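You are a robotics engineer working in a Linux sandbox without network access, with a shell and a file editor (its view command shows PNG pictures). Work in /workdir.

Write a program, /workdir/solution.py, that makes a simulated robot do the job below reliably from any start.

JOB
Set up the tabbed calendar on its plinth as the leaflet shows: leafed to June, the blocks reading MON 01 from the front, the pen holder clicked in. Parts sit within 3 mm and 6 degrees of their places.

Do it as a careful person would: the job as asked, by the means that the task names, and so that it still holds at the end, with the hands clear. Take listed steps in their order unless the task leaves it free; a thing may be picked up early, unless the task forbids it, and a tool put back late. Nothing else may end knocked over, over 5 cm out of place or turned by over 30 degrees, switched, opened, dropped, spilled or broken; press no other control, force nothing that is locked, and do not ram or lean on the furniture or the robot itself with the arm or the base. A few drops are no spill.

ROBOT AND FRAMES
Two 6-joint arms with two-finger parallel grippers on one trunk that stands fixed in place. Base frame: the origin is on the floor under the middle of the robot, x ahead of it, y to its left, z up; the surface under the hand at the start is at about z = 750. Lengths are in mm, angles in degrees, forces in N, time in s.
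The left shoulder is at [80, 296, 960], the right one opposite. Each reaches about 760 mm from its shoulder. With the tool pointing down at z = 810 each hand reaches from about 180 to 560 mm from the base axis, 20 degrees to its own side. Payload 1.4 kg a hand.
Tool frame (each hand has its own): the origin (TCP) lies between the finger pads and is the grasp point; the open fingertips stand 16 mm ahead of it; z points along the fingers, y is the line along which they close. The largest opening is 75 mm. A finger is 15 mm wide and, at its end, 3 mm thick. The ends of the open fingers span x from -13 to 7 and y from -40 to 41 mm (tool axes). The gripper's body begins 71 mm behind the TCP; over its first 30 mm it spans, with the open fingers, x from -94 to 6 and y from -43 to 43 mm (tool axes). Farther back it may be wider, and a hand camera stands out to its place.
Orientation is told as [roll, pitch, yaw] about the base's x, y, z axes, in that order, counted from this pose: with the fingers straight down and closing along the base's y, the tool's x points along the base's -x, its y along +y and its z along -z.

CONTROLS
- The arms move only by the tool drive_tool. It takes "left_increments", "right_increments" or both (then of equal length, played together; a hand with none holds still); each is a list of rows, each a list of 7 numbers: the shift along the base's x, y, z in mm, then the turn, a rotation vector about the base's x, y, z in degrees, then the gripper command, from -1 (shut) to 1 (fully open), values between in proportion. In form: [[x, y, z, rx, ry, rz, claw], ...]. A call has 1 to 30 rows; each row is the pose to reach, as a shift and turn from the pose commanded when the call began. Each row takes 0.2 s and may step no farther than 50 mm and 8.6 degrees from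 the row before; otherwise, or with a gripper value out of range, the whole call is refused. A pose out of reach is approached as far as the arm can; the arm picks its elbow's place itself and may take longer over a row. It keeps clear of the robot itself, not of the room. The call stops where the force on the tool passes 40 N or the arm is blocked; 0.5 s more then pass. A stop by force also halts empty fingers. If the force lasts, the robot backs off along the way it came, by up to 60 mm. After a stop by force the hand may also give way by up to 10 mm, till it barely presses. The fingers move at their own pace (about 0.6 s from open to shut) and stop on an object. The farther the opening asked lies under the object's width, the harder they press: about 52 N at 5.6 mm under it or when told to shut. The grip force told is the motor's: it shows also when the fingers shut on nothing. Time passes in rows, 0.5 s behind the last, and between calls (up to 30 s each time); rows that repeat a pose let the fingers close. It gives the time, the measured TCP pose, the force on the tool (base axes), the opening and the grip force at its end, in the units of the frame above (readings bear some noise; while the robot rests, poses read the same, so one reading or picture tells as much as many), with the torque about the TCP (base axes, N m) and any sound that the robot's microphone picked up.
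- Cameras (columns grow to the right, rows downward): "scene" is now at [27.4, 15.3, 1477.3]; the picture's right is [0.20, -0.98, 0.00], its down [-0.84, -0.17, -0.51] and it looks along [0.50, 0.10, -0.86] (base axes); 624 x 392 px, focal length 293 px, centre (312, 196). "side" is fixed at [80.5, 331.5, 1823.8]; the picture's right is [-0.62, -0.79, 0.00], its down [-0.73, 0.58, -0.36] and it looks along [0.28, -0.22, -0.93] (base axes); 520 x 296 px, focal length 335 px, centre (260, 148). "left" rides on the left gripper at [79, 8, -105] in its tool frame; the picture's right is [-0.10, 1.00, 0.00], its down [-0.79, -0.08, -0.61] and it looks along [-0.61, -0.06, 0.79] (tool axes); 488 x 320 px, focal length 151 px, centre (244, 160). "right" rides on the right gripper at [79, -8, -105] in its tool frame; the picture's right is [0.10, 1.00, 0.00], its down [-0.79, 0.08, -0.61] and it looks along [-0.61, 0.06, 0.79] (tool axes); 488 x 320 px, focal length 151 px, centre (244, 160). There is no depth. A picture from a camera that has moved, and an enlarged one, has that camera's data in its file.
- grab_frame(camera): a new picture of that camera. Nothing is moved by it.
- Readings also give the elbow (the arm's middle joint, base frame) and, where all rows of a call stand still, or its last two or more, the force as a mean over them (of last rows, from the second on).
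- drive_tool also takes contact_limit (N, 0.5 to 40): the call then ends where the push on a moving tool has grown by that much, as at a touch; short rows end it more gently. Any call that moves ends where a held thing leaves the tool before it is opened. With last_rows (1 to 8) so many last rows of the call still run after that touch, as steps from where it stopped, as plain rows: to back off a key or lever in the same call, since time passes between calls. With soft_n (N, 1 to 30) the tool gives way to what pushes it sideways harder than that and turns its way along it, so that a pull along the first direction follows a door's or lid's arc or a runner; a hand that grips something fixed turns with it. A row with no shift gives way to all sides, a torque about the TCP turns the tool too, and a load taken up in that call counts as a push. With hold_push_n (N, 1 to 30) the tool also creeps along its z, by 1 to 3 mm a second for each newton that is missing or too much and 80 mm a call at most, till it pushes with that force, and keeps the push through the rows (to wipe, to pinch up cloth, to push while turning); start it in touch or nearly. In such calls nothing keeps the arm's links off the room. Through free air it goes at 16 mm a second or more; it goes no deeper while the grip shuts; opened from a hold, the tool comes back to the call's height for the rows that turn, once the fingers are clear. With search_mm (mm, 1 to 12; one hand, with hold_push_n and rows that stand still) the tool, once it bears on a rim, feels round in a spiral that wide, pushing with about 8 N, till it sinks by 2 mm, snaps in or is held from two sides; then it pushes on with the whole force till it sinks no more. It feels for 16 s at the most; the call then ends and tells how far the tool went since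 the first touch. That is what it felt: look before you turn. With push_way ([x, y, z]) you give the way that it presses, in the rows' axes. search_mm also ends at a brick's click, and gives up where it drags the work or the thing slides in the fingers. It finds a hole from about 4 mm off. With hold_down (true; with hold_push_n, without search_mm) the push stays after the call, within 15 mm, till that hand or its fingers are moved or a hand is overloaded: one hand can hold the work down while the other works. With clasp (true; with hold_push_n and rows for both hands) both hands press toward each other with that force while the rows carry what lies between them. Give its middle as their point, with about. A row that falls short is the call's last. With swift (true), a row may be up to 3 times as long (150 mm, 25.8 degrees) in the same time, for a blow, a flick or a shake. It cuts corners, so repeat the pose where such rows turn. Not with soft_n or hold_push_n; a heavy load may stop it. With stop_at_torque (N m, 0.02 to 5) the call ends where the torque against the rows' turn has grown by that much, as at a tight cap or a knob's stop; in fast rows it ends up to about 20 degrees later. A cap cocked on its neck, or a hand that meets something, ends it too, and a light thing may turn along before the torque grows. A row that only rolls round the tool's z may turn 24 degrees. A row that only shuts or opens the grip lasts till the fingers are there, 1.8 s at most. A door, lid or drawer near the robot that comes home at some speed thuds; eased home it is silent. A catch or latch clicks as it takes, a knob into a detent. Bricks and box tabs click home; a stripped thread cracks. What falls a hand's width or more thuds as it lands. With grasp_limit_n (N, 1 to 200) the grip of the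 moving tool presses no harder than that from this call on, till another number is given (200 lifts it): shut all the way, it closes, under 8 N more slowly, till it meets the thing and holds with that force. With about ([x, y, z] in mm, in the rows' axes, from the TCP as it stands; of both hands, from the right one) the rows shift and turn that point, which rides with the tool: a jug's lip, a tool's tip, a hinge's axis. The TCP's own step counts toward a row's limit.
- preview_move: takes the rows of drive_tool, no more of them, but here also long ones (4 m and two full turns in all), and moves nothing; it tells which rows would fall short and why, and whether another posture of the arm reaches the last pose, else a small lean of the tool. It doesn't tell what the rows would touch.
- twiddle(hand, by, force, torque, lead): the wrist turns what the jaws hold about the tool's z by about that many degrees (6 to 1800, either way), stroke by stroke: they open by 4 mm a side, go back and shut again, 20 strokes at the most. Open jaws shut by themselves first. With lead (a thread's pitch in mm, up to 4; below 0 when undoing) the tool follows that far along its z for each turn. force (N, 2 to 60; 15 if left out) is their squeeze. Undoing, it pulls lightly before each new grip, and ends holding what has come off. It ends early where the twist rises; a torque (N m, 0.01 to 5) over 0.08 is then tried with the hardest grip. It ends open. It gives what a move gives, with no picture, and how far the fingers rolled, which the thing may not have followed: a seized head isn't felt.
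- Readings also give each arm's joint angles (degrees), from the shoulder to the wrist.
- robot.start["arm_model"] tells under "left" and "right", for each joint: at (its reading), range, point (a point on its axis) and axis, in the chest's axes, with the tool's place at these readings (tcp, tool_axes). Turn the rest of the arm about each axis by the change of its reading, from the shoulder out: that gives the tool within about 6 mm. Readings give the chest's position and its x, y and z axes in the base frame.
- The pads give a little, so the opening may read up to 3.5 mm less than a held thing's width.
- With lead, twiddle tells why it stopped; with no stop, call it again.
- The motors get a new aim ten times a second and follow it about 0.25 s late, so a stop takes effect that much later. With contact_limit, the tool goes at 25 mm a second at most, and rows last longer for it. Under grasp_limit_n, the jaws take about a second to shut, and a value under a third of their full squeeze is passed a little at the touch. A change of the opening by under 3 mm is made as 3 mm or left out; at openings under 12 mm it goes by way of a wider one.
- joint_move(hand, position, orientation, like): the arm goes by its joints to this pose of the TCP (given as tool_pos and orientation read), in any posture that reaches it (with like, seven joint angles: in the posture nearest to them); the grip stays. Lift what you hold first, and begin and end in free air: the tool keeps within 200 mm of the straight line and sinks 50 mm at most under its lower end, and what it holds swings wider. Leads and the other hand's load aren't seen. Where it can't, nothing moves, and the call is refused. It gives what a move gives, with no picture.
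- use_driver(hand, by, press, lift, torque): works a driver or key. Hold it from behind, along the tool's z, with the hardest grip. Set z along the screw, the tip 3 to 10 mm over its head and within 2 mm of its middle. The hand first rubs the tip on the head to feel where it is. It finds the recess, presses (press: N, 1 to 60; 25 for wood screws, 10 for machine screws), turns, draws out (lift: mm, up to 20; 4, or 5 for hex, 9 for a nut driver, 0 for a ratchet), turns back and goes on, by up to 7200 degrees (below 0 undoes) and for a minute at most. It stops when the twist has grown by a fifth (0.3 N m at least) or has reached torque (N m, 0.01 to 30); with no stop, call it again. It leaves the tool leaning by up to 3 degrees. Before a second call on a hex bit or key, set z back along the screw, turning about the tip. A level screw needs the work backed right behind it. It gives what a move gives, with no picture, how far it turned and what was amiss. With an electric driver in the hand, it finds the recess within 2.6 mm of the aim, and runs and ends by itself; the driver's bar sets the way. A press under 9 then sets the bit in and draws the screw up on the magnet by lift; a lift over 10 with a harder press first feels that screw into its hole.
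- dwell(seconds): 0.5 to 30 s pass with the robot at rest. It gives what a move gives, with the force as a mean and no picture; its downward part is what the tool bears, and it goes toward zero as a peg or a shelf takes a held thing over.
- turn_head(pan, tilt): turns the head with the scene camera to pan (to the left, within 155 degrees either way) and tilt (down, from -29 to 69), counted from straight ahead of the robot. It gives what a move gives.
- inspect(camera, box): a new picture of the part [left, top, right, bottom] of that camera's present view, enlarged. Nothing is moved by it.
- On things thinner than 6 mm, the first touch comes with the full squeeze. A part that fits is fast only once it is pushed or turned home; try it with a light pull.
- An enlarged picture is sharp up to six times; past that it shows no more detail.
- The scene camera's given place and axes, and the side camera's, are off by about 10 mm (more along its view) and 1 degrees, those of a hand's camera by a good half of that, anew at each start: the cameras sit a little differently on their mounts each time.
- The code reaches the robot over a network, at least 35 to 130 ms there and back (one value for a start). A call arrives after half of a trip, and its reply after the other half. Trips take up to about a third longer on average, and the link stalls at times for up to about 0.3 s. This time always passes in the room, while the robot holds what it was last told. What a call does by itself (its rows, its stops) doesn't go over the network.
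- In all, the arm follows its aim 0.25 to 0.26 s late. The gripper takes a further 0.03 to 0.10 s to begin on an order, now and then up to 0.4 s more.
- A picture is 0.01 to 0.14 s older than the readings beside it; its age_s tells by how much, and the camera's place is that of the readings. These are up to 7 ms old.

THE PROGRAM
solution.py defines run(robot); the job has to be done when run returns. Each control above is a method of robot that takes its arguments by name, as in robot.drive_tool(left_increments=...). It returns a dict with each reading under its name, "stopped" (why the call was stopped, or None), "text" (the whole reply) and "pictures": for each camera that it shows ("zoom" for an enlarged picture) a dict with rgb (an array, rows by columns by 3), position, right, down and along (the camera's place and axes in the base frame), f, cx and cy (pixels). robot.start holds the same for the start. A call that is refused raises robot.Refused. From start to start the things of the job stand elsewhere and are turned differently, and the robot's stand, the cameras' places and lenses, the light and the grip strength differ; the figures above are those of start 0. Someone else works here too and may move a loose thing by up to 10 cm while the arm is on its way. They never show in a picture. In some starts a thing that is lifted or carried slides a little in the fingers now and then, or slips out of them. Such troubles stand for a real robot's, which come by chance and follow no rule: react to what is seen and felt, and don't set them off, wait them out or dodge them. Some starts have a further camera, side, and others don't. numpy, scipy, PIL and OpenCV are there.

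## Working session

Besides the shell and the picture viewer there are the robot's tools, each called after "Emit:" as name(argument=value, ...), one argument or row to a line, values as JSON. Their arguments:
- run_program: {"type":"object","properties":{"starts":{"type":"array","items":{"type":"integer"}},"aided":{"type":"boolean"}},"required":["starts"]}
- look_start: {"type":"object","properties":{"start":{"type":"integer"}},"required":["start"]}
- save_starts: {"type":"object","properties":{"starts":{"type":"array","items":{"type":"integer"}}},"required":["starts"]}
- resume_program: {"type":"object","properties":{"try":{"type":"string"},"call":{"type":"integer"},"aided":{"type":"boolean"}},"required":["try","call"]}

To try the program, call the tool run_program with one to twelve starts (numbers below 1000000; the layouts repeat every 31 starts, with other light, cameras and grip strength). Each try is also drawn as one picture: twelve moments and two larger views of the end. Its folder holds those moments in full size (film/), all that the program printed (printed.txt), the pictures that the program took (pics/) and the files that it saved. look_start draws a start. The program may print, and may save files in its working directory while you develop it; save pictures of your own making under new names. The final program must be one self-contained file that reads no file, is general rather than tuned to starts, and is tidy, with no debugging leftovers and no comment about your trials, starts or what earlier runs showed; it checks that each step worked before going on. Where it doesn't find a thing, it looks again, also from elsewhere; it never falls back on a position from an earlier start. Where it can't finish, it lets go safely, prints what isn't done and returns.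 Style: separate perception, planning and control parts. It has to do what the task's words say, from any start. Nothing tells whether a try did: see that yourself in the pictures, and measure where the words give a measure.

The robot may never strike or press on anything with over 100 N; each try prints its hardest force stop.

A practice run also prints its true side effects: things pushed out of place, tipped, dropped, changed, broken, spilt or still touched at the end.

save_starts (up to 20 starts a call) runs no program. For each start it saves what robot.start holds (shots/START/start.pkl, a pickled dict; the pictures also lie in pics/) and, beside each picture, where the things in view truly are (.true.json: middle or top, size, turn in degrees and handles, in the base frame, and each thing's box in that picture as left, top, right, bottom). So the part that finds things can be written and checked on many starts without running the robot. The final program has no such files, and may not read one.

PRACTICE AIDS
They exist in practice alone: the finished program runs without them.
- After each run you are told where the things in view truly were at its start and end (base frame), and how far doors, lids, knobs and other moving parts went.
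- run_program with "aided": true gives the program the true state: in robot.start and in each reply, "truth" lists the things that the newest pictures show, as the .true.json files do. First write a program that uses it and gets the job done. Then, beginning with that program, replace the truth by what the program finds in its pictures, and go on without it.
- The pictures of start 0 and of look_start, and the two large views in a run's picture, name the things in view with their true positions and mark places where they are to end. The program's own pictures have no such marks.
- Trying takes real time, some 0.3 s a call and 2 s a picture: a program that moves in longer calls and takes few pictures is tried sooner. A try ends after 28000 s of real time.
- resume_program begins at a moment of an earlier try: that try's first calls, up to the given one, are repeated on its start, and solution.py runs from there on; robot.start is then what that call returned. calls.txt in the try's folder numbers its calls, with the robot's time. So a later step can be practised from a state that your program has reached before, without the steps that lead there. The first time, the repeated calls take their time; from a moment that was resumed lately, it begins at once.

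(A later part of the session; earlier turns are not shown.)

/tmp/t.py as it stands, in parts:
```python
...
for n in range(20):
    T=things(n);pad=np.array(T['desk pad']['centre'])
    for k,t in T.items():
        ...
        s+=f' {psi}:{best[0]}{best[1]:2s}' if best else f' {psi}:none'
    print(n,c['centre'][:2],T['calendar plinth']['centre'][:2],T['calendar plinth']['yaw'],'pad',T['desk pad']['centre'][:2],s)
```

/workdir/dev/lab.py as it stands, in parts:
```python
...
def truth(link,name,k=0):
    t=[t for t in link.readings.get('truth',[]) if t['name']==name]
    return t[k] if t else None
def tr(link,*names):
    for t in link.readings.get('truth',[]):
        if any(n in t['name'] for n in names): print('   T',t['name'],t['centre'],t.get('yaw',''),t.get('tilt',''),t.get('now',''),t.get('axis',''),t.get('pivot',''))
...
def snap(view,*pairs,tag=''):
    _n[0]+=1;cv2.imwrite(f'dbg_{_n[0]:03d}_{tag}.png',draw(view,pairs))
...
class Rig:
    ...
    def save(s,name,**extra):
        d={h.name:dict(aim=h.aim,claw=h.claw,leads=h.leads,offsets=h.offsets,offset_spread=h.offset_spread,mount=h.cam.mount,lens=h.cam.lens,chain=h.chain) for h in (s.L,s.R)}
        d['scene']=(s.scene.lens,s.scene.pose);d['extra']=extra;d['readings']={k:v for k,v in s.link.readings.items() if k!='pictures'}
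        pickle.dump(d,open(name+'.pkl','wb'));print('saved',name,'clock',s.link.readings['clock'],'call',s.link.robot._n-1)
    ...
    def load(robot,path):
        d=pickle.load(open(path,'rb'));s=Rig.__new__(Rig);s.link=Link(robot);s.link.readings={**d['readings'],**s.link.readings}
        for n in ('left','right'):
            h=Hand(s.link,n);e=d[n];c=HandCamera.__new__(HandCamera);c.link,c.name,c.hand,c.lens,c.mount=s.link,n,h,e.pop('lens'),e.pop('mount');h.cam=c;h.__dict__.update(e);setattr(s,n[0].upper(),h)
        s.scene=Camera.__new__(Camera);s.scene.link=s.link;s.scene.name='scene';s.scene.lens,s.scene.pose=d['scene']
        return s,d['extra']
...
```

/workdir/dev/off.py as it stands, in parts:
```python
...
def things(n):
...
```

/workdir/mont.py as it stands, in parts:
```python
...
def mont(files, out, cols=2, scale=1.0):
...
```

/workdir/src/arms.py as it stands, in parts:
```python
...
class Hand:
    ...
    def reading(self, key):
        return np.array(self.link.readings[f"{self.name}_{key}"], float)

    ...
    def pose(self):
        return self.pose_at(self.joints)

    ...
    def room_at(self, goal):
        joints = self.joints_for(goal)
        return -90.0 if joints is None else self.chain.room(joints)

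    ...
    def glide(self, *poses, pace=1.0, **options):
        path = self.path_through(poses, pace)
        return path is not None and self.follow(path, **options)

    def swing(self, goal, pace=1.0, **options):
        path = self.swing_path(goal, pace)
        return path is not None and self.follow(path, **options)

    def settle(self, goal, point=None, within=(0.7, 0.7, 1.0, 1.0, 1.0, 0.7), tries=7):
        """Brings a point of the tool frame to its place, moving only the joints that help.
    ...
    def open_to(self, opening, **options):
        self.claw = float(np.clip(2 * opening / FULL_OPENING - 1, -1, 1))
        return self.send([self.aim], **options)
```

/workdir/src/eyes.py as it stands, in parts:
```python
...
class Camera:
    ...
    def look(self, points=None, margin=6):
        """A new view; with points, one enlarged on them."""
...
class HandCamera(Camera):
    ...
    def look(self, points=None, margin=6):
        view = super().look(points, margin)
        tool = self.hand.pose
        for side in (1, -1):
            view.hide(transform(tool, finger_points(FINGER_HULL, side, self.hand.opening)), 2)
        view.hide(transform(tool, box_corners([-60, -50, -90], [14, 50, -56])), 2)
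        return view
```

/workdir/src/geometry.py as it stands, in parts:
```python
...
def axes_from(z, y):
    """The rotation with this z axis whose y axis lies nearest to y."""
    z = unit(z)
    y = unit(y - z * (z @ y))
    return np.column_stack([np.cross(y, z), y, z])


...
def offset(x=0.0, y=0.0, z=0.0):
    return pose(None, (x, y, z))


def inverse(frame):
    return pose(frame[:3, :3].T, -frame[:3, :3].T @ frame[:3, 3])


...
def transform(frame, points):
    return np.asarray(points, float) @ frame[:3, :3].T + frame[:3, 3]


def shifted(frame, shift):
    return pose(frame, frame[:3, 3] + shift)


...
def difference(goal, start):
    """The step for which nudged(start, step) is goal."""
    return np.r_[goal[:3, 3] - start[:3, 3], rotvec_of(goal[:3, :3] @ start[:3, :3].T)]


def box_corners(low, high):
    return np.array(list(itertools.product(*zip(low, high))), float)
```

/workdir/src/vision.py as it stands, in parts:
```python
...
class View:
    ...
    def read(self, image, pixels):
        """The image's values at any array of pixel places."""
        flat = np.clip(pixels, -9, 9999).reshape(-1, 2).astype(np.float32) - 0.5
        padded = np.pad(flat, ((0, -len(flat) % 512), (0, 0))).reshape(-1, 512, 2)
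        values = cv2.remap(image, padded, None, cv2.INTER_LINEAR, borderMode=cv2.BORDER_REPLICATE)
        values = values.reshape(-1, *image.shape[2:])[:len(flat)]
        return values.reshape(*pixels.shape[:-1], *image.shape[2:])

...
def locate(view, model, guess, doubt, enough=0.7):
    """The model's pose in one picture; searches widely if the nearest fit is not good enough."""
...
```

```bash
cd /workdir && cat dev/lab.py dev/off.py dev/util.py show py solution.py mont.py; ls runs
```

```text
import sys; sys.path.insert(0,'/workdir/src'); sys.path.insert(0,'/workdir/dev')
from eyes import *
import pickle,os,time
np.set_printoptions(precision=1,suppress=True,linewidth=200)
def truth(link,name,k=0):
    t=[t for t in link.readings.get('truth',[]) if t['name']==name]
    return t[k] if t else None
def tr(link,*names):
    for t in link.readings.get('truth',[]):
        if any(n in t['name'] for n in names): print('   T',t['name'],t['centre'],t.get('yaw',''),t.get('tilt',''),t.get('now',''),t.get('axis',''),t.get('pivot',''))
def draw(view,pairs,scale=1.5):
    im=cv2.resize(view.rgb.astype(np.uint8)[:,:,::-1],None,fx=scale,fy=scale,interpolation=cv2.INTER_CUBIC)
    for model,T in pairs:
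        _,px,_,_=edge_pieces(view,model,T)
        for a,b in px: cv2.line(im,tuple(((a*scale-.5)*16).astype(int)),tuple(((b*scale-.5)*16).astype(int)),(0,255,0),1,cv2.LINE_AA,4)
    return im
_n=[0]
def snap(view,*pairs,tag=''):
    _n[0]+=1;cv2.imwrite(f'dbg_{_n[0]:03d}_{tag}.png',draw(view,pairs))
PLINTH_CORNERS=box_corners(PLINTH_LOW,PLINTH_HIGH)
CAL_CORNERS=box_corners([-133,-172,-7],[133,8,5])
class Rig:
    def __init__(s,robot):
        s.link=Link(robot);s.L=Hand(s.link,'left');s.R=Hand(s.link,'right')
        if 'scene' in robot.start['pictures'] and 'left' in robot.start['pictures']:
            s.scene=Camera(s.link,'scene');s.L.cam=HandCamera(s.L);s.R.cam=HandCamera(s.R)
    def save(s,name,**extra):
        d={h.name:dict(aim=h.aim,claw=h.claw,leads=h.leads,offsets=h.offsets,offset_spread=h.offset_spread,mount=h.cam.mount,lens=h.cam.lens,chain=h.chain) for h in (s.L,s.R)}
        d['scene']=(s.scene.lens,s.scene.pose);d['extra']=extra;d['readings']={k:v for k,v in s.link.readings.items() if k!='pictures'}
        pickle.dump(d,open(name+'.pkl','wb'));print('saved',name,'clock',s.link.readings['clock'],'call',s.link.robot._n-1)
    @staticmethod
    def load(robot,path):
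        d=pickle.load(open(path,'rb'));s=Rig.__new__(Rig);s.link=Link(robot);s.link.readings={**d['readings'],**s.link.readings}
        for n in ('left','right'):
            h=Hand(s.link,n);e=d[n];c=HandCamera.__new__(HandCamera);c.link,c.name,c.hand,c.lens,c.mount=s.link,n,h,e.pop('lens'),e.pop('mount');h.cam=c;h.__dict__.update(e);setattr(s,n[0].upper(),h)
        s.scene=Camera.__new__(Camera);s.scene.link=s.link;s.scene.name='scene';s.scene.lens,s.scene.pose=d['scene']
        return s,d['extra']
    def calibrate(s):
        t=truth(s.link,'calendar plinth');P=pose(rz(t['yaw']),np.array(t['centre'])+[0,0,9]);s.P=P
        for h,sg in ((s.L,1),(s.R,-1)):
            h.swing(pose(TOOL_DOWN,[260,sg*520,1000]));print(h.name,'mount',h.cam.measure_mount(),h.cam.mount[:3,3])
        for h,sg in ((s.L,1),(s.R,-1)):
            for yaw,pit,d in ((-sg*10,-12,[-40,sg*60,170]),(-sg*70,-20,[-50,sg*0,170])):
                h.swing(pose(rz(yaw)@ry(pit)@TOOL_DOWN,place_of(P)+d))
                v=h.cam.look(transform(P,PLINTH_CORNERS),20);f=locate(v,PLINTH_EDGES,P,(10,10,8,2,2,3))
                print(h.name,round(f.support,2),f.count,difference(f.frame,P));h.learn_offsets(f.frame,P)
            print(h.offsets)
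            h.swing(pose(TOOL_DOWN,[260,sg*520,1000]))
from lab import *
import json
class FakeRobot:
    def __init__(s,n): s.start=pickle.load(open(f'/workdir/shots/{n}/start.pkl','rb'))
def things(n):
    out={}
    for c in ('scene','side','left','right'):
        f=f'/workdir/shots/{n}/pics/000_{c}.true.json'
        if os.path.exists(f):
            for t in json.load(open(f))['things']:
                k=t['name']
                if k in('date cube','pen'): k=k+str(t['centre'][:2])
                out[k]=t
    return out
_l=Link(FakeRobot(0));L=Hand(_l,'left');R=Hand(_l,'right')
import sys,json,glob,cv2; sys.path.insert(0,'/workdir/dev'); sys.path.insert(0,'/workdir')
from base import *
from mont import mont
from scipy.optimize import least_squares
def load(f):
    p=json.load(open(f.replace('.png','.json')));p['rgb']=cv2.imread(f)[:,:,::-1].copy();return p
def pic(run,n): return load(glob.glob(f'/workdir/runs/{run:03d}_*/pics/{n:03d}_*.png')[0])
def rectify(p,C,T,xr,yr,res=4,grid=10):
    xs=np.arange(xr[0],xr[1],1/res);ys=np.arange(yr[1],yr[0],-1/res)
    X,Y=np.meshgrid(xs,ys);uv=proj(p,apply(T,np.dstack([X,Y,0*X])),C).astype(np.float32)-0.5
    im=cv2.remap(p['rgb'][:,:,::-1],uv[...,0],uv[...,1],cv2.INTER_CUBIC)
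    if grid:
        for x in range(int(np.ceil(xr[0]/grid))*grid,int(xr[1]),grid):
            u=int((x-xr[0])*res);cv2.line(im,(u,0),(u,8),(0,255,255));cv2.putText(im,str(x),(u-10,20),0,0.35,(0,255,255))
        for y in range(int(np.ceil(yr[0]/grid))*grid,int(yr[1]),grid):
            v=int((yr[1]-y)*res);cv2.line(im,(0,v),(8,v),(0,255,255));cv2.putText(im,str(y),(10,v+4),0,0.35,(0,255,255))
    return im
def perturb(T,x): return T@pose(from_rotvec(x[:3]),x[3:6])
def backproj(p,C,T,uv,z=0):
    A=inv(T)@C;uv=np.asarray(uv,float)
    d=np.c_[(uv-[p['cx'],p['cy']])/p['f'],np.ones(len(uv))]@A[:3,:3].T
    return A[:3,3]+d*((z-A[2,3])/d[:,2])[:,None]
import vision as V, geometry as G
def MOUNT(name):
    sg=1 if name=='left' else -1
    R=np.array([[-0.0970*sg,0.9953,0],[-0.7871,-0.0767*sg,-0.6120],[-0.6091,-0.0594*sg,0.7909]]).T
    return pose(G.nearest_rotation(R),[78.7,8.0*sg,-105])
def draw(view,model,T,scale=2,reach=None):
    im=cv2.resize(view.rgb.astype(np.uint8)[:,:,::-1],None,fx=scale,fy=scale,interpolation=cv2.INTER_CUBIC)
    _,px,_,_=V.edge_pieces(view,model,T)
    for a,b in px: cv2.line(im,tuple(((a*scale-.5)*16).astype(int)),tuple(((b*scale-.5)*16).astype(int)),(0,255,0),1,cv2.LINE_AA,4)
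    return im
def bundle(items,build,p0,psig,reaches,doubt,start=None):
    """items: [[(view,extra),...],T,guess]; build(p,extra)->Edges with fixed piece count"""
    p=np.array(p0 if start is None else start,float);n=len(p);doubt=np.array(doubt,float)
    for reach in reaches:
        N=n+6*len(items);H=np.zeros((N,N));g_=np.zeros(N)
        H[:n,:n]=np.diag(1/np.square(psig));g_[:n]=(np.array(p0)-p)/np.square(psig);rs=[];cache={}
        for k,it in enumerate(items):
            vs,T,g=it[:3];ii=np.r_[:n,n+6*k:n+6*k+6]
            for v,e in vs:
                if e not in cache:
                    m=build(p,e);cache[e]=(m,m.ends.mean(1),[build(p+0.01*np.eye(n)[j],e).ends.mean(1) for j in range(n)])
                m,m0,ms=cache[e]
                mid,px,nr,cl=V.find_edges(v,m,T,reach)
                if not len(mid): continue
                allm=apply(T,m0);idx=np.array([np.argmin(np.linalg.norm(allm-q,axis=1)) for q in mid],int)
                f=lambda P,T:((v.project(apply(T,P[idx]))-px)*nr).sum(1)
                r=f(m0,T);J=[(f(mj,T)-r)/0.01 if len(mj)==len(m0) else 0*r for mj in ms]+[(f(m0,G.nudged(T,0.01*np.eye(6)[j]))-r)/0.01 for j in range(6)]
                J=np.array(J).T;w=cl/(1+(r/max(0.7,0.3*reach*v.scale_at(mid.mean(0))))**2)**2/0.25
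                H[np.ix_(ii,ii)]+=J.T@(J*w[:,None]);g_[ii]-=J.T@(r*w);rs.append(r[cl>.5])
            jj=ii[n:];H[jj,jj]+=1/np.square(doubt);g_[jj]+=G.difference(g,T)/np.square(doubt)
        d=np.linalg.solve(H,g_);p+=d[:n]
        for k,it in enumerate(items): it[1]=G.nudged(it[1],d[n+6*k:n+6*k+6])
    print('median resid',np.median(abs(np.concatenate(rs))).round(3))
    return p,np.sqrt(np.diag(np.linalg.inv(H)))[:n]
#!/bin/bash
# show RUN cols scale [pic numbers...]
r=$(ls -d /workdir/runs/$(printf %03d $1)_*); c=$2; s=$3; shift 3; rm -f /tmp/a.png
if [ $# -eq 0 ]; then f=$(ls $r/pics/*.png | grep -v /000_); else f=""; for n in "$@"; do f="$f $(ls $r/pics/$(printf %03d $n)_*.png)"; done; fi
echo $f | sed "s#$r/pics/##g"; python3 /workdir/mont.py /tmp/a.png $c $s $f
#!/bin/bash
rm -f /tmp/a.png
PYTHONPATH=$PYTHONPATH:/workdir/dev:/workdir/src exec python3 "$@"
import sys; sys.path.insert(0,'/workdir/dev')
from lab import *
def run(robot):
    g=Rig(robot);g.calibrate();g.save('calibrated',P=g.P)
    rng=np.random.default_rng(0);R=g.R
    np.set_printoptions(precision=2)
    for i in range(10):
        T=pose(rz(rng.uniform(0,95))@ry(rng.uniform(-20,0))@TOOL_DOWN,place_of(g.P)+[rng.uniform(-90,-40),rng.uniform(-130,-20),90])
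        if R.room_at(shifted(T,[0,0,50]))<4: continue
        R.swing(shifted(T,[0,0,40]));R.glide(T,pace=0.4);e0=difference(T,R.pose);n=robot._n
        ok=R.settle(T);e1=difference(T@offset(*FINGERTIP),R.pose@offset(*FINGERTIP));n=robot._n-n
        v=R.cam.look();f=locate(v,PLINTH_EDGES,g.P,(3,3,3,1,1,1));seen=difference(g.P@inverse(f.frame)@R.pose,R.pose)
        T2=shifted(T,[0,0,-7]);R.glide(T2,pace=0.1);e2=difference(T2,R.pose)
        print(e0[:3],n,ok,e1,'down',e2[:3],'seen',seen)
    print(R.leads)
import sys, cv2, numpy as np
def mont(files, out, cols=2, scale=1.0):
    ims=[cv2.imread(f) if isinstance(f,str) else f for f in files]
    ims=[cv2.resize(i,None,fx=scale,fy=scale,interpolation=cv2.INTER_CUBIC if scale>1 else cv2.INTER_AREA) for i in ims]
    h=max(i.shape[0] for i in ims); w=max(i.shape[1] for i in ims)
    rows=(len(ims)+cols-1)//cols
    M=np.zeros((rows*h,cols*w,3),np.uint8)
    for k,i in enumerate(ims):
        r,c=divmod(k,cols); M[r*h:r*h+i.shape[0],c*w:c*w+i.shape[1]]=i
    cv2.imwrite(out,M)
if __name__=='__main__':
    mont(sys.argv[4:],sys.argv[1],int(sys.argv[2]),float(sys.argv[3]))
002_start0
003_start0
004_start0
005_start0
006_start0
007_start0
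008_start0
009_start0
009_start15
009_start4
010_start1
010_start6
011_start1
011_start6
012_start1
```

View /workdir/start0/pics/000_scene.png

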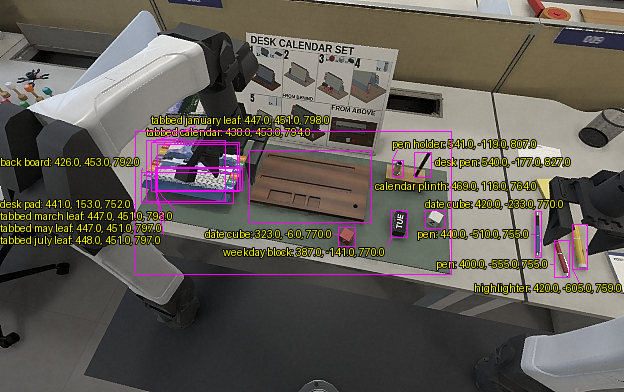

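```bash
cd /workdir && ls runs/002_start0/pics runs/003_start0/pics | grep -v json | tr '\n' ' '; python3 - <<'E'
import re
s=open('/tmp/t.py').read()
s=s.replace("pad=np.array(T['desk pad']['centre'])","pad=np.array(T['calendar plinth']['centre'])").replace(",'pad',T['desk pad']['centre'][:2]","")
open('/tmp/t.py','w').write(s)
E
./py /tmp/t.py
```

```text
runs/002_start0/pics: 000_left.png 000_right.png 000_scene.png 000_side.png 001_zoom.png 002_zoom.png 003_zoom.png 004_zoom.png 005_zoom.png 006_zoom.png 007_zoom.png 008_zoom.png 009_zoom.png 010_zoom.png  runs/003_start0/pics: 000_left.png 000_right.png 000_scene.png 000_side.png 002_left.png 007_left.png 008_zoom.png 010_right.png 011_zoom.png 014_right.png 015_zoom.png 018_right.png 019_scene.png calendar plinth 20 [  0.   0. 764.] [  0.   0. 764.] ([325.0, 180.0, 18.0], -90.0, [755.0, 773.0]) [-108.0, -94.0, -91.0, -90.0, -89.0, 80.0]
tabbed calendar 20 [-44. 278. 794.] [-17. 338. 794.] ([218.0, 179.0, 12.0], -90.0, [788.0, 800.0]) [-91.0, -90.0, -89.0]
weekday block 20 [-114. -331.  770.] [ -61. -255.  770.] ([62.0, 30.0, 30.0], -3.0, [755.0, 785.0]) [-174.0, -171.0, -169.0, -101.0, -92.0, -83.0]
desk pen 20 [  60. -353.  827.] [  89. -292.  827.] ([10.0, 10.0, 134.0], -90.0, [760.0, 894.0]) [-91.0, -90.0, -89.0]
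pen holder 20 [  61. -295.  807.] [  90. -234.  807.] ([24.0, 24.0, 56.0], -90.0, [779.0, 835.0]) [-91.0, -90.0, -89.0]
desk pad 17 [-39. -22. 752.] [-11.  38. 752.] ([860.0, 320.0, 5.0], -90.0, [750.0, 755.0]) [-91.0, -90.0]
back board 20 [-55. 278. 792.] [-28. 338. 792.] (None, None, None) []
highlighter 3 [ -49. -721.  759.] [ -39. -700.  759.] ([122.0, 17.0, 17.0], -4.0, [750.0, 767.0]) [-4.0]
drilled block 1 [  67. -323.  772.] [  67. -323.  772.] ([110.0, 50.0, 34.0], -91.0, [755.0, 789.0]) [-91.0]
0 [438.0, 453.0] [469.0, 116.0] -90.0  -55:30-  -40:15-  -25:10-  0:20-  25:45+- 40:35+  55:20+ 
1 [426.0, 386.0] [446.0, 68.0] -94.0  -55:15-  -40:10-  -25:10-  0:45-  25:none 40:25+  55:10+ 
2 [426.0, 247.0] [470.0, -62.0] 98.0  -55:10-  -40:20-  -25:45-  0:none 25:15+  40:10+  55:10+ 
3 [480.0, 379.0] [510.0, 42.0] -90.0  -55:15-  -40:10-  -25:15-  0:35-  25:35+  40:20+  55:10+ 
4 [427.0, 279.0] [464.0, -58.0] -89.0  -55:10-  -40:15-  -25:40-  0:none 25:20+  40:10+  55:10+ 
5 [431.0, 432.0] [462.0, 94.0] -90.0  -55:25-  -40:10-  -25:10-  0:25-  25:none 40:35+  55:20+ 
6 [473.0, 377.0] [505.0, 39.0] -90.0  -55:15-  -40:10-  -25:15-  0:35-  25:35+  40:20+  55:10+ 
7 [428.0, 382.0] [459.0, 45.0] -90.0  -55:15-  -40:10-  -25:10-  0:45-  25:45+  40:25+  55:10+ 
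8 [423.0, 256.0] [455.0, -82.0] -90.0  -55:10-  -40:20-  -25:45-  0:none 25:15+  40:10+  55:10+ 
9 [425.0, 369.0] [459.0, 31.0] -90.0  -55:15-  -40:10-  -25:15-  0:45-  25:45+  40:25+  55:10+ 
10 [433.0, 400.0] [466.0, 62.0] -90.0  -55:20-  -40:10-  -25:10-  0:40-  25:45+  40:30+  55:15+ 
11 [433.0, 400.0] [466.0, 62.0] -90.0  -55:20-  -40:10-  -25:10-  0:40-  25:45+  40:30+  55:15+ 
12 [377.0, 339.0] [409.0, 61.0] 80.0  -55:10-  -40:10-  -25:10-  0:none 25:none 40:20+  55:10+ 
13 [383.0, 250.0] [416.0, -88.0] -90.0  -55:10-  -40:20-  -25:none 0:none 25:10+  40:10+  55:10+ 
14 [482.0, 454.0] [512.0, 116.0] -90.0  -55:25-  -40:10-  -25:10-  0:20-  25:35+- 40:25+  55:15+ 
15 [426.0, 301.0] [443.0, -32.0] -108.0  -55:10-  -40:10-  -25:25-  0:none 25:30+  40:10+  55:10+ 
16 [383.0, 400.0] [427.0, 100.0] -89.0  -55:20-  -40:10-  -25:10-  0:45-  25:none 40:45+  55:15+ 
17 [430.0, 285.0] [459.0, -53.0] -91.0  -55:10-  -40:15-  -25:35-  0:none 25:25+  40:10+  55:10+ 
18 [433.0, 300.0] [466.0, -38.0] -90.0  -55:10-  -40:10-  -25:25-  0:none 25:25+  40:10+  55:10+ 
19 [483.0, 250.0] [516.0, -88.0] -90.0  -55:10-  -40:15-  -25:25-  0:40+  25:15+  40:10+  55:10+ 
```

```bash
cd /workdir && ./show 2 2 1 1 2 3 4 5 6
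```

```text
001_zoom.png 002_zoom.png 003_zoom.png 004_zoom.png 005_zoom.png 006_zoom.png
```

View /tmp/a.png

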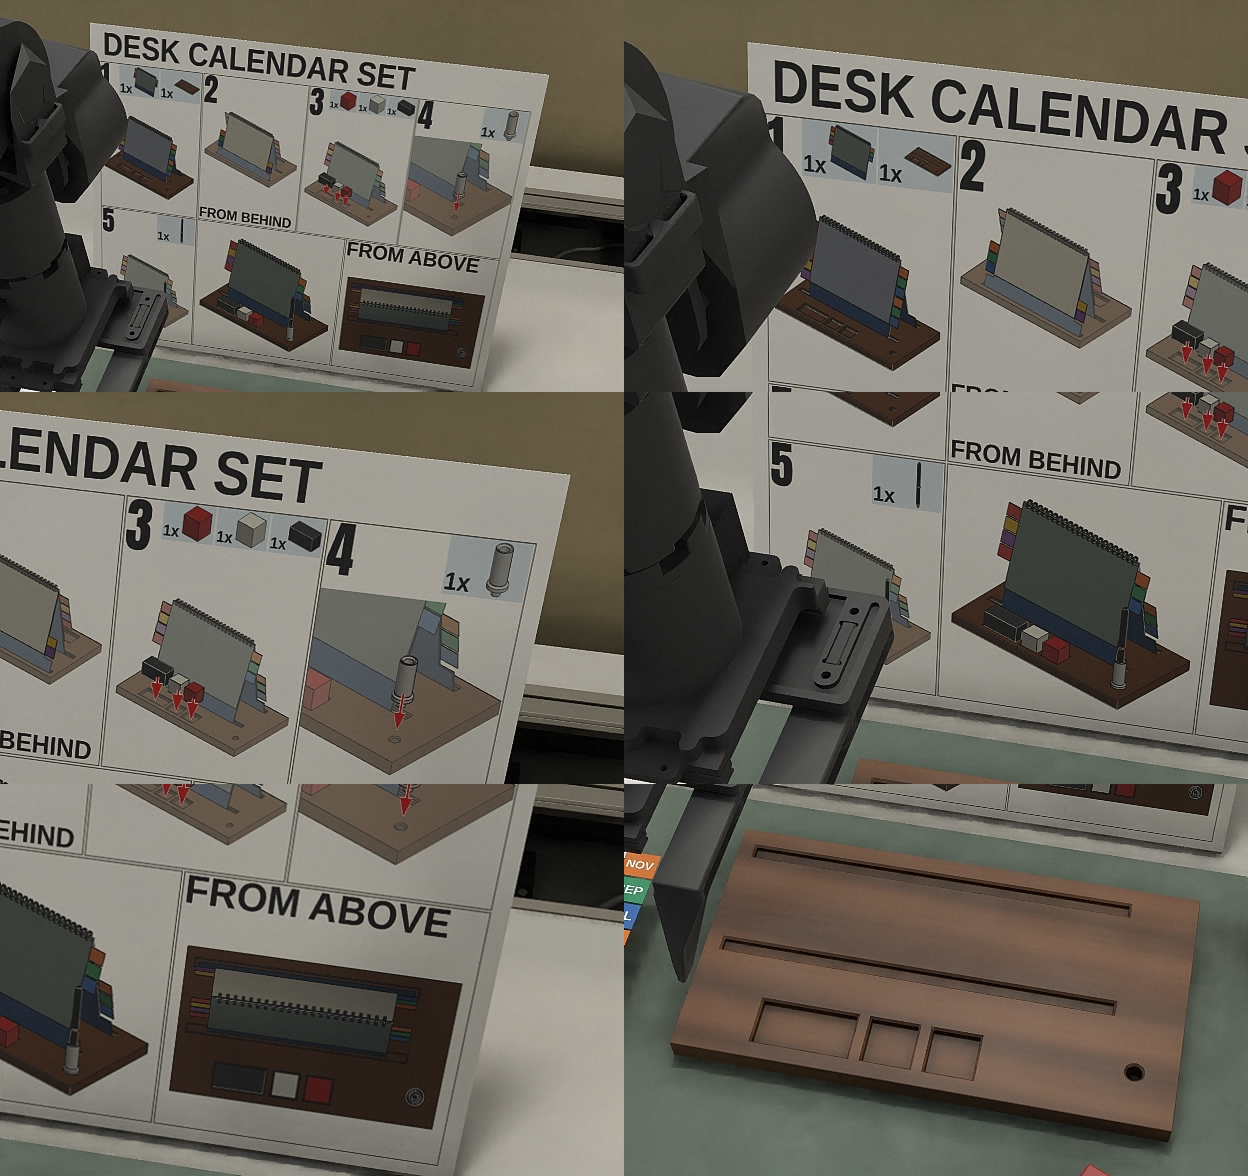

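```bash
cd /workdir && cat > /tmp/t.py <<'E'
from off import *
def foot(psi,b,roll,x=0,depth=22):
    R_=rx(-b)@rz(psi)@axes_from(Y,roll*Z)
    return pose(R_,np.array([x,FOOT+depth,-4.4])-R_@FINGERTIP)
def spine(gam,tau,roll,x=0,depth=5):
    # gam>0: comes from the calendar's right; tau>0: body on the face side
    R_=rx(tau)@rz(-gam)@axes_from(-Y,roll*Z)
    return pose(R_,np.array([x,-depth,-3])-R_@FINGERTIP)
print(spine(40,0,1)[:3,:3].round(2),spine(0,30,1)[:3,:3].round(2))
stand=offset(-17.6,-8.1,-5)@pose(rx(76))@offset(0,-FOOT,3)
PL=[]
for n in range(20):
    t=things(n)['calendar plinth']
    PL.append(pose(rz(t['yaw'] if t['yaw']<0 else -90),np.array(t['centre'])+[0,0,9]))
print(PL[0]@stand)
for tau in (0,15,30,45):
  for gam in (0,20,35,50,65):
    s=''
    for roll in (1,-1):
        r=[min(R.room_at(shifted(P@stand@spine(gam,tau,roll),[0,0,dz])) for dz in (0,30)) for P in PL]
        s+=f'  roll {roll}: min {min(r):.0f} med {np.median(r):.0f} n_ok {sum(q>4 for q in r)}'
    print(tau,gam,s)
E
./py /tmp/t.py
```

```text
[[ 0.8  0.  -0.6]
 [-0.6  0.  -0.8]
 [ 0.   1.   0. ]] [[ 1.   0.   0. ]
 [ 0.  -0.5 -0.9]
 [ 0.   0.9 -0.5]]
[[  0.    0.2  -1.  499.5]
 [ -1.    0.   -0.  133.6]
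 [  0.    1.    0.2 935. ]
 [  0.    0.    0.    1. ]]
0 0   roll 1: min -90 med -90 n_ok 0  roll -1: min -90 med -90 n_ok 0
0 20   roll 1: min -90 med -90 n_ok 0  roll -1: min -90 med -90 n_ok 0
0 35   roll 1: min -90 med -90 n_ok 1  roll -1: min -90 med -90 n_ok 1
0 50   roll 1: min -90 med -90 n_ok 5  roll -1: min -90 med -90 n_ok 6
0 65   roll 1: min -90 med 26 n_ok 16  roll -1: min -90 med -90 n_ok 5
15 0   roll 1: min -90 med -90 n_ok 0  roll -1: min -90 med -90 n_ok 0
15 20   roll 1: min -90 med -90 n_ok 2  roll -1: min -90 med -90 n_ok 6
15 35   roll 1: min -90 med -90 n_ok 8  roll -1: min -90 med -90 n_ok 7
15 50   roll 1: min -90 med 34 n_ok 16  roll -1: min -90 med -90 n_ok 7
15 65   roll 1: min 25 med 33 n_ok 20  roll -1: min -90 med -90 n_ok 5
30 0   roll 1: min -90 med -90 n_ok 2  roll -1: min -90 med -90 n_ok 1
30 20   roll 1: min -90 med -37 n_ok 10  roll -1: min -90 med -90 n_ok 7
30 35   roll 1: min -90 med 40 n_ok 18  roll -1: min -90 med -90 n_ok 7
30 50   roll 1: min 22 med 52 n_ok 20  roll -1: min -90 med -90 n_ok 7
30 65   roll 1: min 27 med 39 n_ok 20  roll -1: min -90 med -90 n_ok 6
45 0   roll 1: min -90 med -90 n_ok 9  roll -1: min -90 med -90 n_ok 1
45 20   roll 1: min -90 med 46 n_ok 18  roll -1: min -90 med -90 n_ok 7
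45 35   roll 1: min 35 med 58 n_ok 20  roll -1: min -90 med 1 n_ok 7
45 50   roll 1: min 46 med 59 n_ok 20  roll -1: min -90 med 1 n_ok 7
45 65   roll 1: min 30 med 45 n_ok 20  roll -1: min -90 med -90 n_ok 7
```

```bash
cd /workdir && cat > dev/grips.py <<'E'
from eyes import *
def foot(psi,b,roll,x=0,depth=22):
    R_=rx(-b)@rz(psi)@axes_from(Y,roll*Z)
    return pose(R_,np.array([x,FOOT+depth,-4.4])-R_@FINGERTIP)
def spine(gam,tau,roll,x=0,depth=5,z=-3):
    R_=rx(tau)@rz(-gam)@axes_from(-Y,roll*Z)
    return pose(R_,np.array([x,-depth,z])-R_@FINGERTIP)
STAND=offset(-17.6,-8.1,-5)@pose(rx(76))@offset(0,-FOOT,3)
E
cat > /tmp/t.py <<'E'
from off import *
from grips import *
res=[]
for psi in (-40,):
 for yaw in range(-200,-89,15):
  for pitch in (-15,0,15,30,45,60):
   for rol in (-20,0,20):
    for p in ((380,0,950),(450,0,950),(400,60,920),(330,30,950)):
        H=pose(rz(yaw)@rx(pitch)@ry(rol),p)@offset(0,85,0)
        a=L.room_at(H@foot(psi,0,-1))
        if a<10: continue
        b=min(R.room_at(H@spine(45,35,1)),R.room_at(H@spine(45,35,1)@offset(0,0,-50)))
        if b<10: continue
        c=R.room_at(H@spine(45,0,1))
        res.append((min(a,b),psi,yaw,pitch,rol,p,round(a),round(b),round(c)))
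for r in sorted(res,reverse=True)[:30]: print(r[1:])
E
time ./py /tmp/t.py
```

```text
(-40, -140, 0, 20, (380, 0, 950), 17, 16, -90)
(-40, -140, 0, 20, (450, 0, 950), 16, 16, -90)
(-40, -140, 0, 20, (330, 30, 950), 15, 22, -90)
(-40, -140, -15, 0, (380, 0, 950), 14, 15, -90)
(-40, -140, -15, 0, (450, 0, 950), 13, 14, -90)
(-40, -125, -15, 0, (400, 60, 920), 19, 12, -90)
(-40, -140, -15, 20, (450, 0, 950), 24, 12, -90)
(-40, -125, -15, 0, (380, 0, 950), 26, 12, -90)
(-40, -125, -15, 0, (330, 30, 950), 14, 12, -90)
(-40, -140, -15, 0, (330, 30, 950), 12, 18, -90)
(-40, -155, 0, 20, (330, 30, 950), 11, 14, -90)
(-40, -140, 0, 20, (400, 60, 920), 11, 24, -90)
(-40, -125, 0, 20, (400, 60, 920), 23, 11, -90)
(-40, -140, 15, 20, (450, 0, 950), 11, 25, 7)
(-40, -155, 0, 20, (450, 0, 950), 11, 31, -90)
(-40, -155, -15, 0, (330, 30, 950), 11, 23, -90)
(-40, -155, 0, 20, (380, 0, 950), 11, 25, -90)
(-40, -155, -15, 0, (380, 0, 950), 10, 25, -90)
real	0m2.873s
user	0m3.002s
sys	0m0.043s
```

```bash
cd /workdir && cat > /tmp/t.py <<'E'
from off import *
from grips import *
for psi,roll in ((-40,-1),(-25,-1),(-90,-1),(55,1),(45,1)):
 res=[]
 for yaw in range(-200,-89,15):
  for pitch in (-30,-15,0,15,30,60,90):
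   for rol in (-40,-20,0,20,40):
    for p in ((380,0,950),(450,0,950),(500,0,1000)):
        H=pose(rz(yaw)@rx(pitch)@ry(rol),p)@offset(0,85,0)
        a=L.room_at(H@foot(psi,0,roll))
        if a<10: continue
        b=min(R.room_at(H@spine(50,35,1)),R.room_at(H@spine(50,35,1)@offset(0,0,-50)))
        if b<10: continue
        c=R.room_at(H@spine(50,0,1))
        res.append((min(a,b),psi,yaw,pitch,rol,p,round(a),round(b),round(c)))
 print(len(res))
 for r in sorted(res,reverse=True)[:8]: print(r[1:])
E
time ./py /tmp/t.py
```

```text
22
(-40, -140, 30, 40, (500, 0, 1000), 19, 18, -90)
(-40, -140, 0, 20, (380, 0, 950), 17, 19, -90)
(-40, -140, -15, 20, (500, 0, 1000), 24, 17, -90)
(-40, -140, 0, 20, (450, 0, 950), 16, 18, -90)
(-40, -140, 15, 40, (500, 0, 1000), 21, 15, -90)
(-40, -140, 0, 20, (500, 0, 1000), 15, 18, -90)
(-40, -140, -15, 0, (380, 0, 950), 14, 17, -90)
(-40, -125, 15, 20, (500, 0, 1000), 26, 13, -90)
38
(-25, -140, 0, 0, (500, 0, 1000), 22, 26, 14)
(-25, -155, -30, 0, (500, 0, 1000), 19, 25, -90)
(-25, -155, -30, -20, (380, 0, 950), 20, 19, -90)
(-25, -155, -30, -20, (450, 0, 950), 20, 19, -90)
(-25, -155, -30, -20, (500, 0, 1000), 19, 19, -90)
(-25, -140, 0, 20, (380, 0, 950), 24, 19, -90)
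(-25, -140, 0, 20, (450, 0, 950), 27, 18, -90)
(-25, -140, 0, 20, (500, 0, 1000), 25, 18, -90)
19
(-90, -125, 60, 40, (380, 0, 950), 27, 26, 8)
(-90, -95, 90, 20, (500, 0, 1000), 24, 31, -90)
(-90, -125, 60, 40, (450, 0, 950), 24, 25, -90)
(-90, -125, 60, 40, (500, 0, 1000), 23, 24, -90)
(-90, -110, 90, 40, (500, 0, 1000), 22, 21, -90)
(-90, -110, 60, 40, (380, 0, 950), 31, 19, -90)
(-90, -95, 60, 20, (380, 0, 950), 27, 18, -90)
(-90, -125, 90, 40, (500, 0, 1000), 18, 45, -90)
125
(55, -185, 0, -40, (450, 0, 950), 43, 49, 14)
(55, -170, 0, -20, (500, 0, 1000), 41, 55, 29)
(55, -170, -15, -40, (380, 0, 950), 46, 41, 11)
(55, -155, 0, -20, (500, 0, 1000), 46, 40, 31)
(55, -170, -15, -40, (450, 0, 950), 52, 40, 12)
(55, -170, 0, -40, (450, 0, 950), 41, 40, 28)
(55, -185, 0, -40, (500, 0, 1000), 42, 39, 15)
(55, -170, -15, -40, (500, 0, 1000), 48, 38, 13)
109
(45, -185, 0, -40, (450, 0, 950), 41, 49, 14)
(45, -170, -15, -40, (450, 0, 950), 48, 40, 12)
(45, -155, 0, -20, (500, 0, 1000), 39, 40, 31)
(45, -170, -15, -40, (380, 0, 950), 39, 41, 11)
(45, -185, 0, -40, (500, 0, 1000), 40, 39, 15)
(45, -170, -15, -40, (500, 0, 1000), 45, 38, 13)
(45, -170, 0, -20, (500, 0, 1000), 38, 55, 29)
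(45, -185, -15, -40, (380, 0, 950), 38, 36, -90)
real	0m18.244s
user	0m18.326s
sys	0m0.036s
```

```bash
cd /workdir && cat > solution.py <<'E'
import sys; sys.path.insert(0,'/workdir/dev')
from lab import *
from grips import *
def run(robot):
    g,ex=Rig.load(robot,'/workdir/runs/012_start1/calibrated.pkl');P=ex['P'];L,R=g.L,g.R
    g.scene.look()
    t=truth(g.link,'tabbed calendar');C=pose(rz(t['yaw']),t['centre'])@offset(0,81.5,1)
    L.swing(C@pose(rx(20)@rz(60)@TOOL_DOWN,[-30,-150,150]))
    v=L.cam.look();f=locate(v,CALENDAR_EDGES,C,(8,8,6,2,2,3),0.6);snap(v,(CALENDAR_EDGES,f.frame),tag='cal')
    print(f.support,f.count,difference(f.frame,C),f.spread);C=f.frame
    G=foot(-40,28,-1,x=-55);G=shifted(G,[0,0,-4])
    L.open_to(32)
    print(L.swing(C@shifted(G,[-30,-70,60])),L.glide(C@shifted(G,[-20,-45,0]),pace=0.6),L.settle(C@shifted(G,[-20,-45,0])))
    v=L.cam.look();f=locate(v,CALENDAR_EDGES,C,(4,4,4,1,1,1),0.5);snap(v,(CALENDAR_EDGES,f.frame),tag='near')
    print(f.support,f.count,difference(f.frame,C),f.spread)
    print(L.glide(C@G,pace=0.3),L.settle(C@G,within=(2,2,1,2,2,2),tries=2),difference(C@G,L.pose))
    v=L.cam.look();snap(v,(CALENDAR_EDGES,C),tag='at')
    L.open_to(0);print('opening',L.opening,L.reading('force'),difference(C@G,L.pose))
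    tip=transform(G,FINGERTIP);piv=np.array([0,-36,-7.])
    arc=[shifted(G,piv+rx(-b)@(tip-piv)-tip) for b in (10,20,28)]
    print(L.glide(*[C@a for a in arc],C@shifted(arc[-1],[0,0,70]),pace=0.4),L.opening)
    g.scene.look(transform(C,box_corners([-200,-250,-30],[200,50,150])));tr(g.link,'tabbed cal','back b')
    Gr=foot(-40,0,-1,x=-55)
    v=L.cam.look();f=locate(v,CALENDAR_EDGES,L.pose@inverse(Gr),(6,6,4,3,3,3),0.5);snap(v,(CALENDAR_EDGES,f.frame),tag='held')
    print(f.support,f.count,difference(inverse(f.frame)@L.pose,Gr),f.spread)
    H=pose(rz(-140)@ry(20),[420,0,950])@offset(0,85,0)
    print(L.glide(shifted(L.pose,[0,0,40])),L.swing(H@Gr,pace=0.6),L.settle(H@Gr,within=(3,3,3,2,2,2)),L.opening)
    g.scene.look(transform(H,box_corners([-200,-250,-30],[200,100,100])));tr(g.link,'tabbed cal','back b')
    S=spine(50,35,1)
    R.open_to(50)
    print(R.swing(H@S@offset(0,0,-90)))
    v=R.cam.look();f=locate(v,CALENDAR_EDGES,L.pose@inverse(Gr),(10,10,10,3,3,3),0.6);snap(v,(CALENDAR_EDGES,f.frame),tag='right')
    print(f.support,f.count,difference(f.frame,L.pose@inverse(Gr)),f.spread)
    g.save('handover',P=P,H=f.frame)
E
```

```text
(no output)
```

Emit:
resume_program(
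  try="012_start1",
  call=15,
  aided=true,
)

```text
start 1: the program crashed; ended at 43 s after 14 calls; force stops 0; side effects: set calendar is still touched; set calendar stand is still touched; picture: runs/013_start1/film.png
truly, at the start (base frame, mm): calendar plinth middle [446.0, 68.0, 764.0], turned -94.0 degrees; date cube middle [398.0, -157.0, 770.0], turned -68.0 degrees; tabbed calendar middle [426.0, 386.0, 794.0], turned -90.0 degrees; weekday block middle [357.0, -223.0, 770.0], turned -82.0 degrees; date cube middle [472.0, -331.0, 770.0], turned 153.0 degrees; desk pen middle [526.0, -244.0, 827.0], turned -90.0 degrees; pen holder middle [527.0, -186.0, 807.0], turned -90.0 degrees; desk pad middle [429.0, 86.0, 752.0], turned -90.0 degrees; pen middle [440.0, -610.0, 755.0], turned -10.0 degrees; back board middle [415.0, 386.0, 792.0], turned to -0.0 degrees (shut 0.0, open 28.0); tabbed january leaf middle [435.0, 384.0, 798.0], turned to -0.0 degrees (shut 0.0, open 329.0); tabbed march leaf middle [436.0, 384.0, 798.0], turned to -0.0 degrees (shut 0.0, open 329.0); tabbed may leaf middle [436.0, 384.0, 797.0], turned to -0.0 degrees (shut 0.0, open 329.0); tabbed july leaf middle [436.0, 384.0, 797.0], turned to -0.0 degrees (shut 0.0, open 329.0); tabbed september leaf middle [437.0, 384.0, 796.0], turned to -0.0 degrees (shut 0.0, open 329.0); pen middle [400.0, -655.0, 755.0], turned 5.0 degrees
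truly, at the end (base frame, mm): calendar plinth middle [446.0, 68.0, 764.0], turned -94.0 degrees; date cube middle [398.0, -157.0, 770.0], turned -68.0 degrees; tabbed calendar middle [431.0, 385.0, 874.0], turned -93.0 degrees; weekday block middle [357.0, -223.0, 770.0], turned -82.0 degrees; date cube middle [472.0, -331.0, 770.0], turned 153.0 degrees; desk pen middle [526.0, -244.0, 827.0], turned -90.0 degrees; pen holder middle [527.0, -186.0, 807.0], turned -90.0 degrees; back board middle [420.0, 385.0, 878.0], turned to -0.0 degrees (shut 0.0, open 28.0); tabbed february leaf middle [441.0, 386.0, 873.0], turned to -0.0 degrees (shut 0.0, open 329.0); tabbed april leaf middle [441.0, 386.0, 873.0], turned to -0.0 degrees (shut 0.0, open 329.0); tabbed june leaf middle [441.0, 386.0, 872.0], turned to -0.0 degrees (shut 0.0, open 329.0); tabbed august leaf middle [441.0, 386.0, 872.0], turned to -0.0 degrees (shut 0.0, open 329.0); tabbed october leaf middle [441.0, 386.0, 871.0], turned to -0.0 degrees (shut 0.0, open 329.0); tabbed december leaf middle [441.0, 386.0, 870.0], turned to -0.0 degrees (shut 0.0, open 329.0); tabbed january leaf middle [441.0, 382.0, 874.0], turned to -0.0 degrees (shut 0.0, open 329.0); tabbed march leaf middle [441.0, 382.0, 873.0], turned to -0.0 degrees (shut 0.0, open 329.0)
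truly, parts that move: back board turns from 0 (shut) to 28 (open) degrees: -0 at the start, -0 to -0 on the way, -0 at the end; tabbed january leaf turns from 0 (shut) to 329 (open) degrees: -0 at the start, -0 to -0 on the way, -0 at the end; tabbed march leaf turns from 0 (shut) to 329 (open) degrees: -0 at the start, -0 to -0 on the way, -0 at the end; tabbed may leaf turns from 0 (shut) to 329 (open) degrees: -0 at the start, -0 to -0 on the way, -0 at the end; tabbed july leaf turns from 0 (shut) to 329 (open) degrees: -0 at the start, -0 to -0 on the way, -0 at the end; tabbed september leaf turns from 0 (shut) to 329 (open) degrees: -0 at the start, -0 to -0 on the way, -0 at the end; tabbed february leaf turns from 0 (shut) to 329 (open) degrees: -0 at the start, -0 to -0 on the way, -0 at the end; tabbed april leaf turns from 0 (shut) to 329 (open) degrees: -0 at the start, -0 to -0 on the way, -0 at the end
0.9478372501206644 108 [-7.   0.6 -2.8  0.8  1.6 -0.4] [0.4 0.3 0.4 0.3 0.3 0.2]
True True True
0.6366180535064875 54 [-2.6 -0.3 -4.1 -0.4  0.2 -0.2] [3.  3.2 0.7 0.3 0.3 0.8]
True True [ 0.6  1.7  0.1  0.3 -0.3  0.1]
opening 4.3 [ 0.2 -1.3  4.9] [-13.8  -2.1 -27.    3.1   7.4  -3.2]
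True 3.7
   T tabbed calendar [431.0, 385.0, 874.0] -93.0 29   
   T back board [420.0, 385.0, 878.0]   -0.0 [-0.05, -1.0, -0.01] [493.0, 382.0, 836.0]
Traceback (most recent call last):
  File "solution.py", line 24, in run
    v=L.cam.look();f=locate(v,CALENDAR_EDGES,L.pose@inverse(Gr),(6,6,4,3,3,3),0.5);snap(v,(CALENDAR_EDGES,f.frame),tag='held')
                     ~~~~~~^^^^^^^^^^^^^^^^^^^^^^^^^^^^^^^^^^^^^^^^^^^^^^^^^^^^^^^
  File "/workdir/src/vision.py", line 264, in locate
    best = fit_edges([view], model, guess, doubt)
  File "/workdir/src/vision.py", line 198, in fit_edges
    found = [find_edges(view, model, frame, reach) for view in views]
             ~~~~~~~~~~^^^^^^^^^^^^^^^^^^^^^^^^^^^
  File "/workdir/src/vision.py", line 156, in find_edges
    ends, pixels, normals, tints = edge_pieces(view, model, frame)
                                   ~~~~~~~~~~~^^^^^^^^^^^^^^^^^^^^
  File "/workdir/src/vision.py", line 140, in edge_pieces
    keep = view.shows(pixels).all(1) & (np.linalg.norm(along, axis=-1) > 1.5)
           ~~~~~~~~~~^^^^^^^^
  File "/workdir/src/vision.py", line 55, in shows
    return inside & (self.read(self.free, pixels) > 0)
                     ~~~~~~~~~^^^^^^^^^^^^^^^^^^^
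  File "/workdir/src/vision.py", line 46, in read
    values = cv2.remap(image, padded, None, cv2.INTER_LINEAR, borderMode=cv2.BORDER_REPLICATE)
cv2.error: OpenCV(4.12.0) /io/opencv/modules/imgproc/src/imgwarp.cpp:1703: error: (-215:Assertion failed) !_map1.empty() in function 'remap'
```

```bash
cd /workdir && python3 - <<'E'
s=open('src/vision.py').read()
s=s.replace("padded = np.pad(flat, ((0, -len(flat) % 512), (0, 0))).reshape(-1, 512, 2)","padded = np.pad(flat, ((0, 512 - len(flat) % 512), (0, 0))).reshape(-1, 512, 2)")
open('src/vision.py','w').write(s)
E
cat > dbg <<'E'
#!/bin/bash
# dbg RUNDIR cols scale patterns...
r=$(ls -d /workdir/runs/$1*|head -1); c=$2; s=$3; shift 3; rm -f /tmp/a.png; f=""
if [ $# -eq 0 ]; then f=$(ls $r/dbg_*.png); else for n in "$@"; do f="$f $(ls $r/$n*.png)"; done; fi
echo $f | sed "s#$r/##g"; python3 /workdir/mont.py /tmp/a.png $c $s $f
E
chmod +x dbg; ls runs/013_start1 runs/013_start1/pics | grep -v json | tr '\n' ' '; python3 mont.py /tmp/a.png 2 0.85 runs/013_start1/dbg_*.png $(ls runs/013_start1/pics/*zoom.png | tail -1)
```

```text
runs/013_start1: calls.txt dbg_001_cal.png dbg_002_near.png dbg_003_at.png film film.png pics printed.txt solution.py  runs/013_start1/pics: 021_scene.png 023_left.png 029_left.png 031_left.png 035_zoom.png 036_left.png 
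```

View /tmp/a.png

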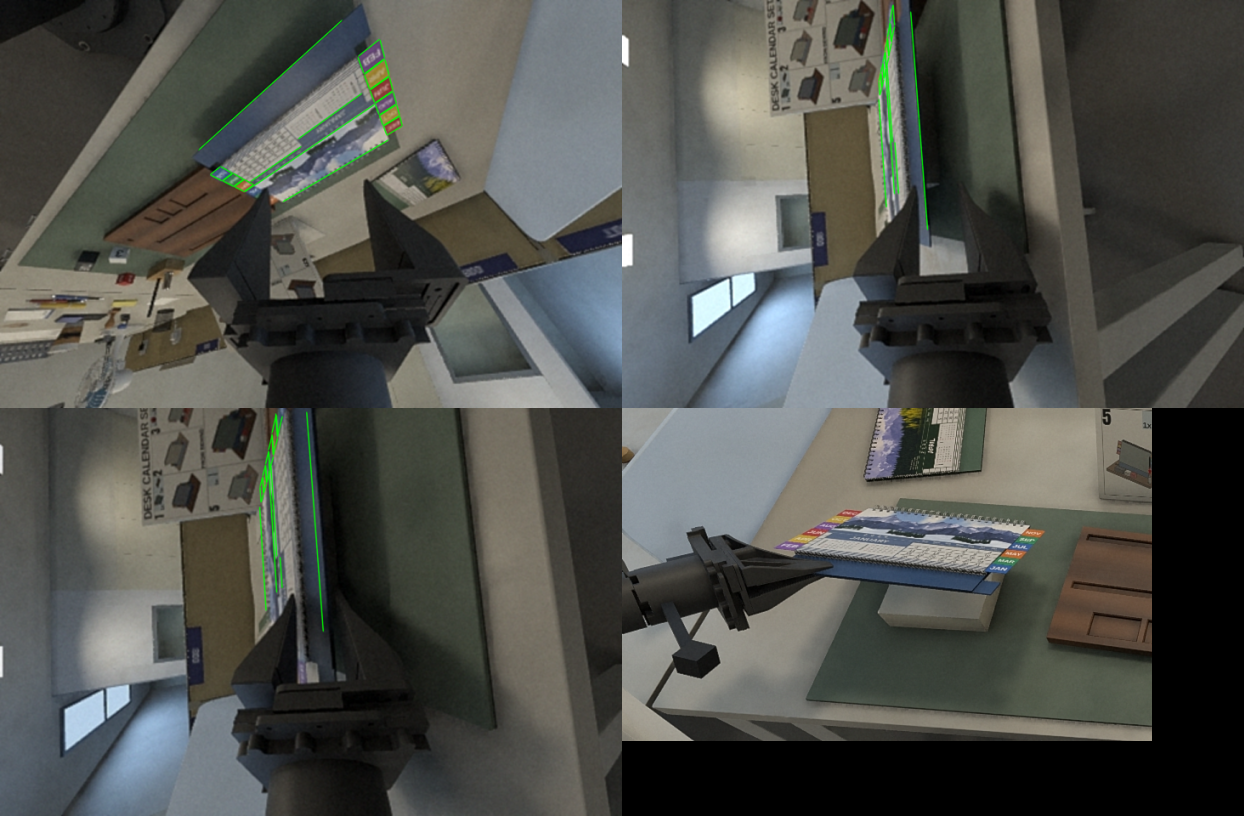

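```bash
cd /workdir && python3 - <<'E'
s=open('solution.py').read()
a=s.index("    v=L.cam.look();f=locate(v,CALENDAR_EDGES,L.pose@inverse(Gr),(6");b=s.index("    H=pose(rz(-140)")
s=s[:a]+s[b:]
open('solution.py','w').write(s)
E
```

```text
(no output)
```

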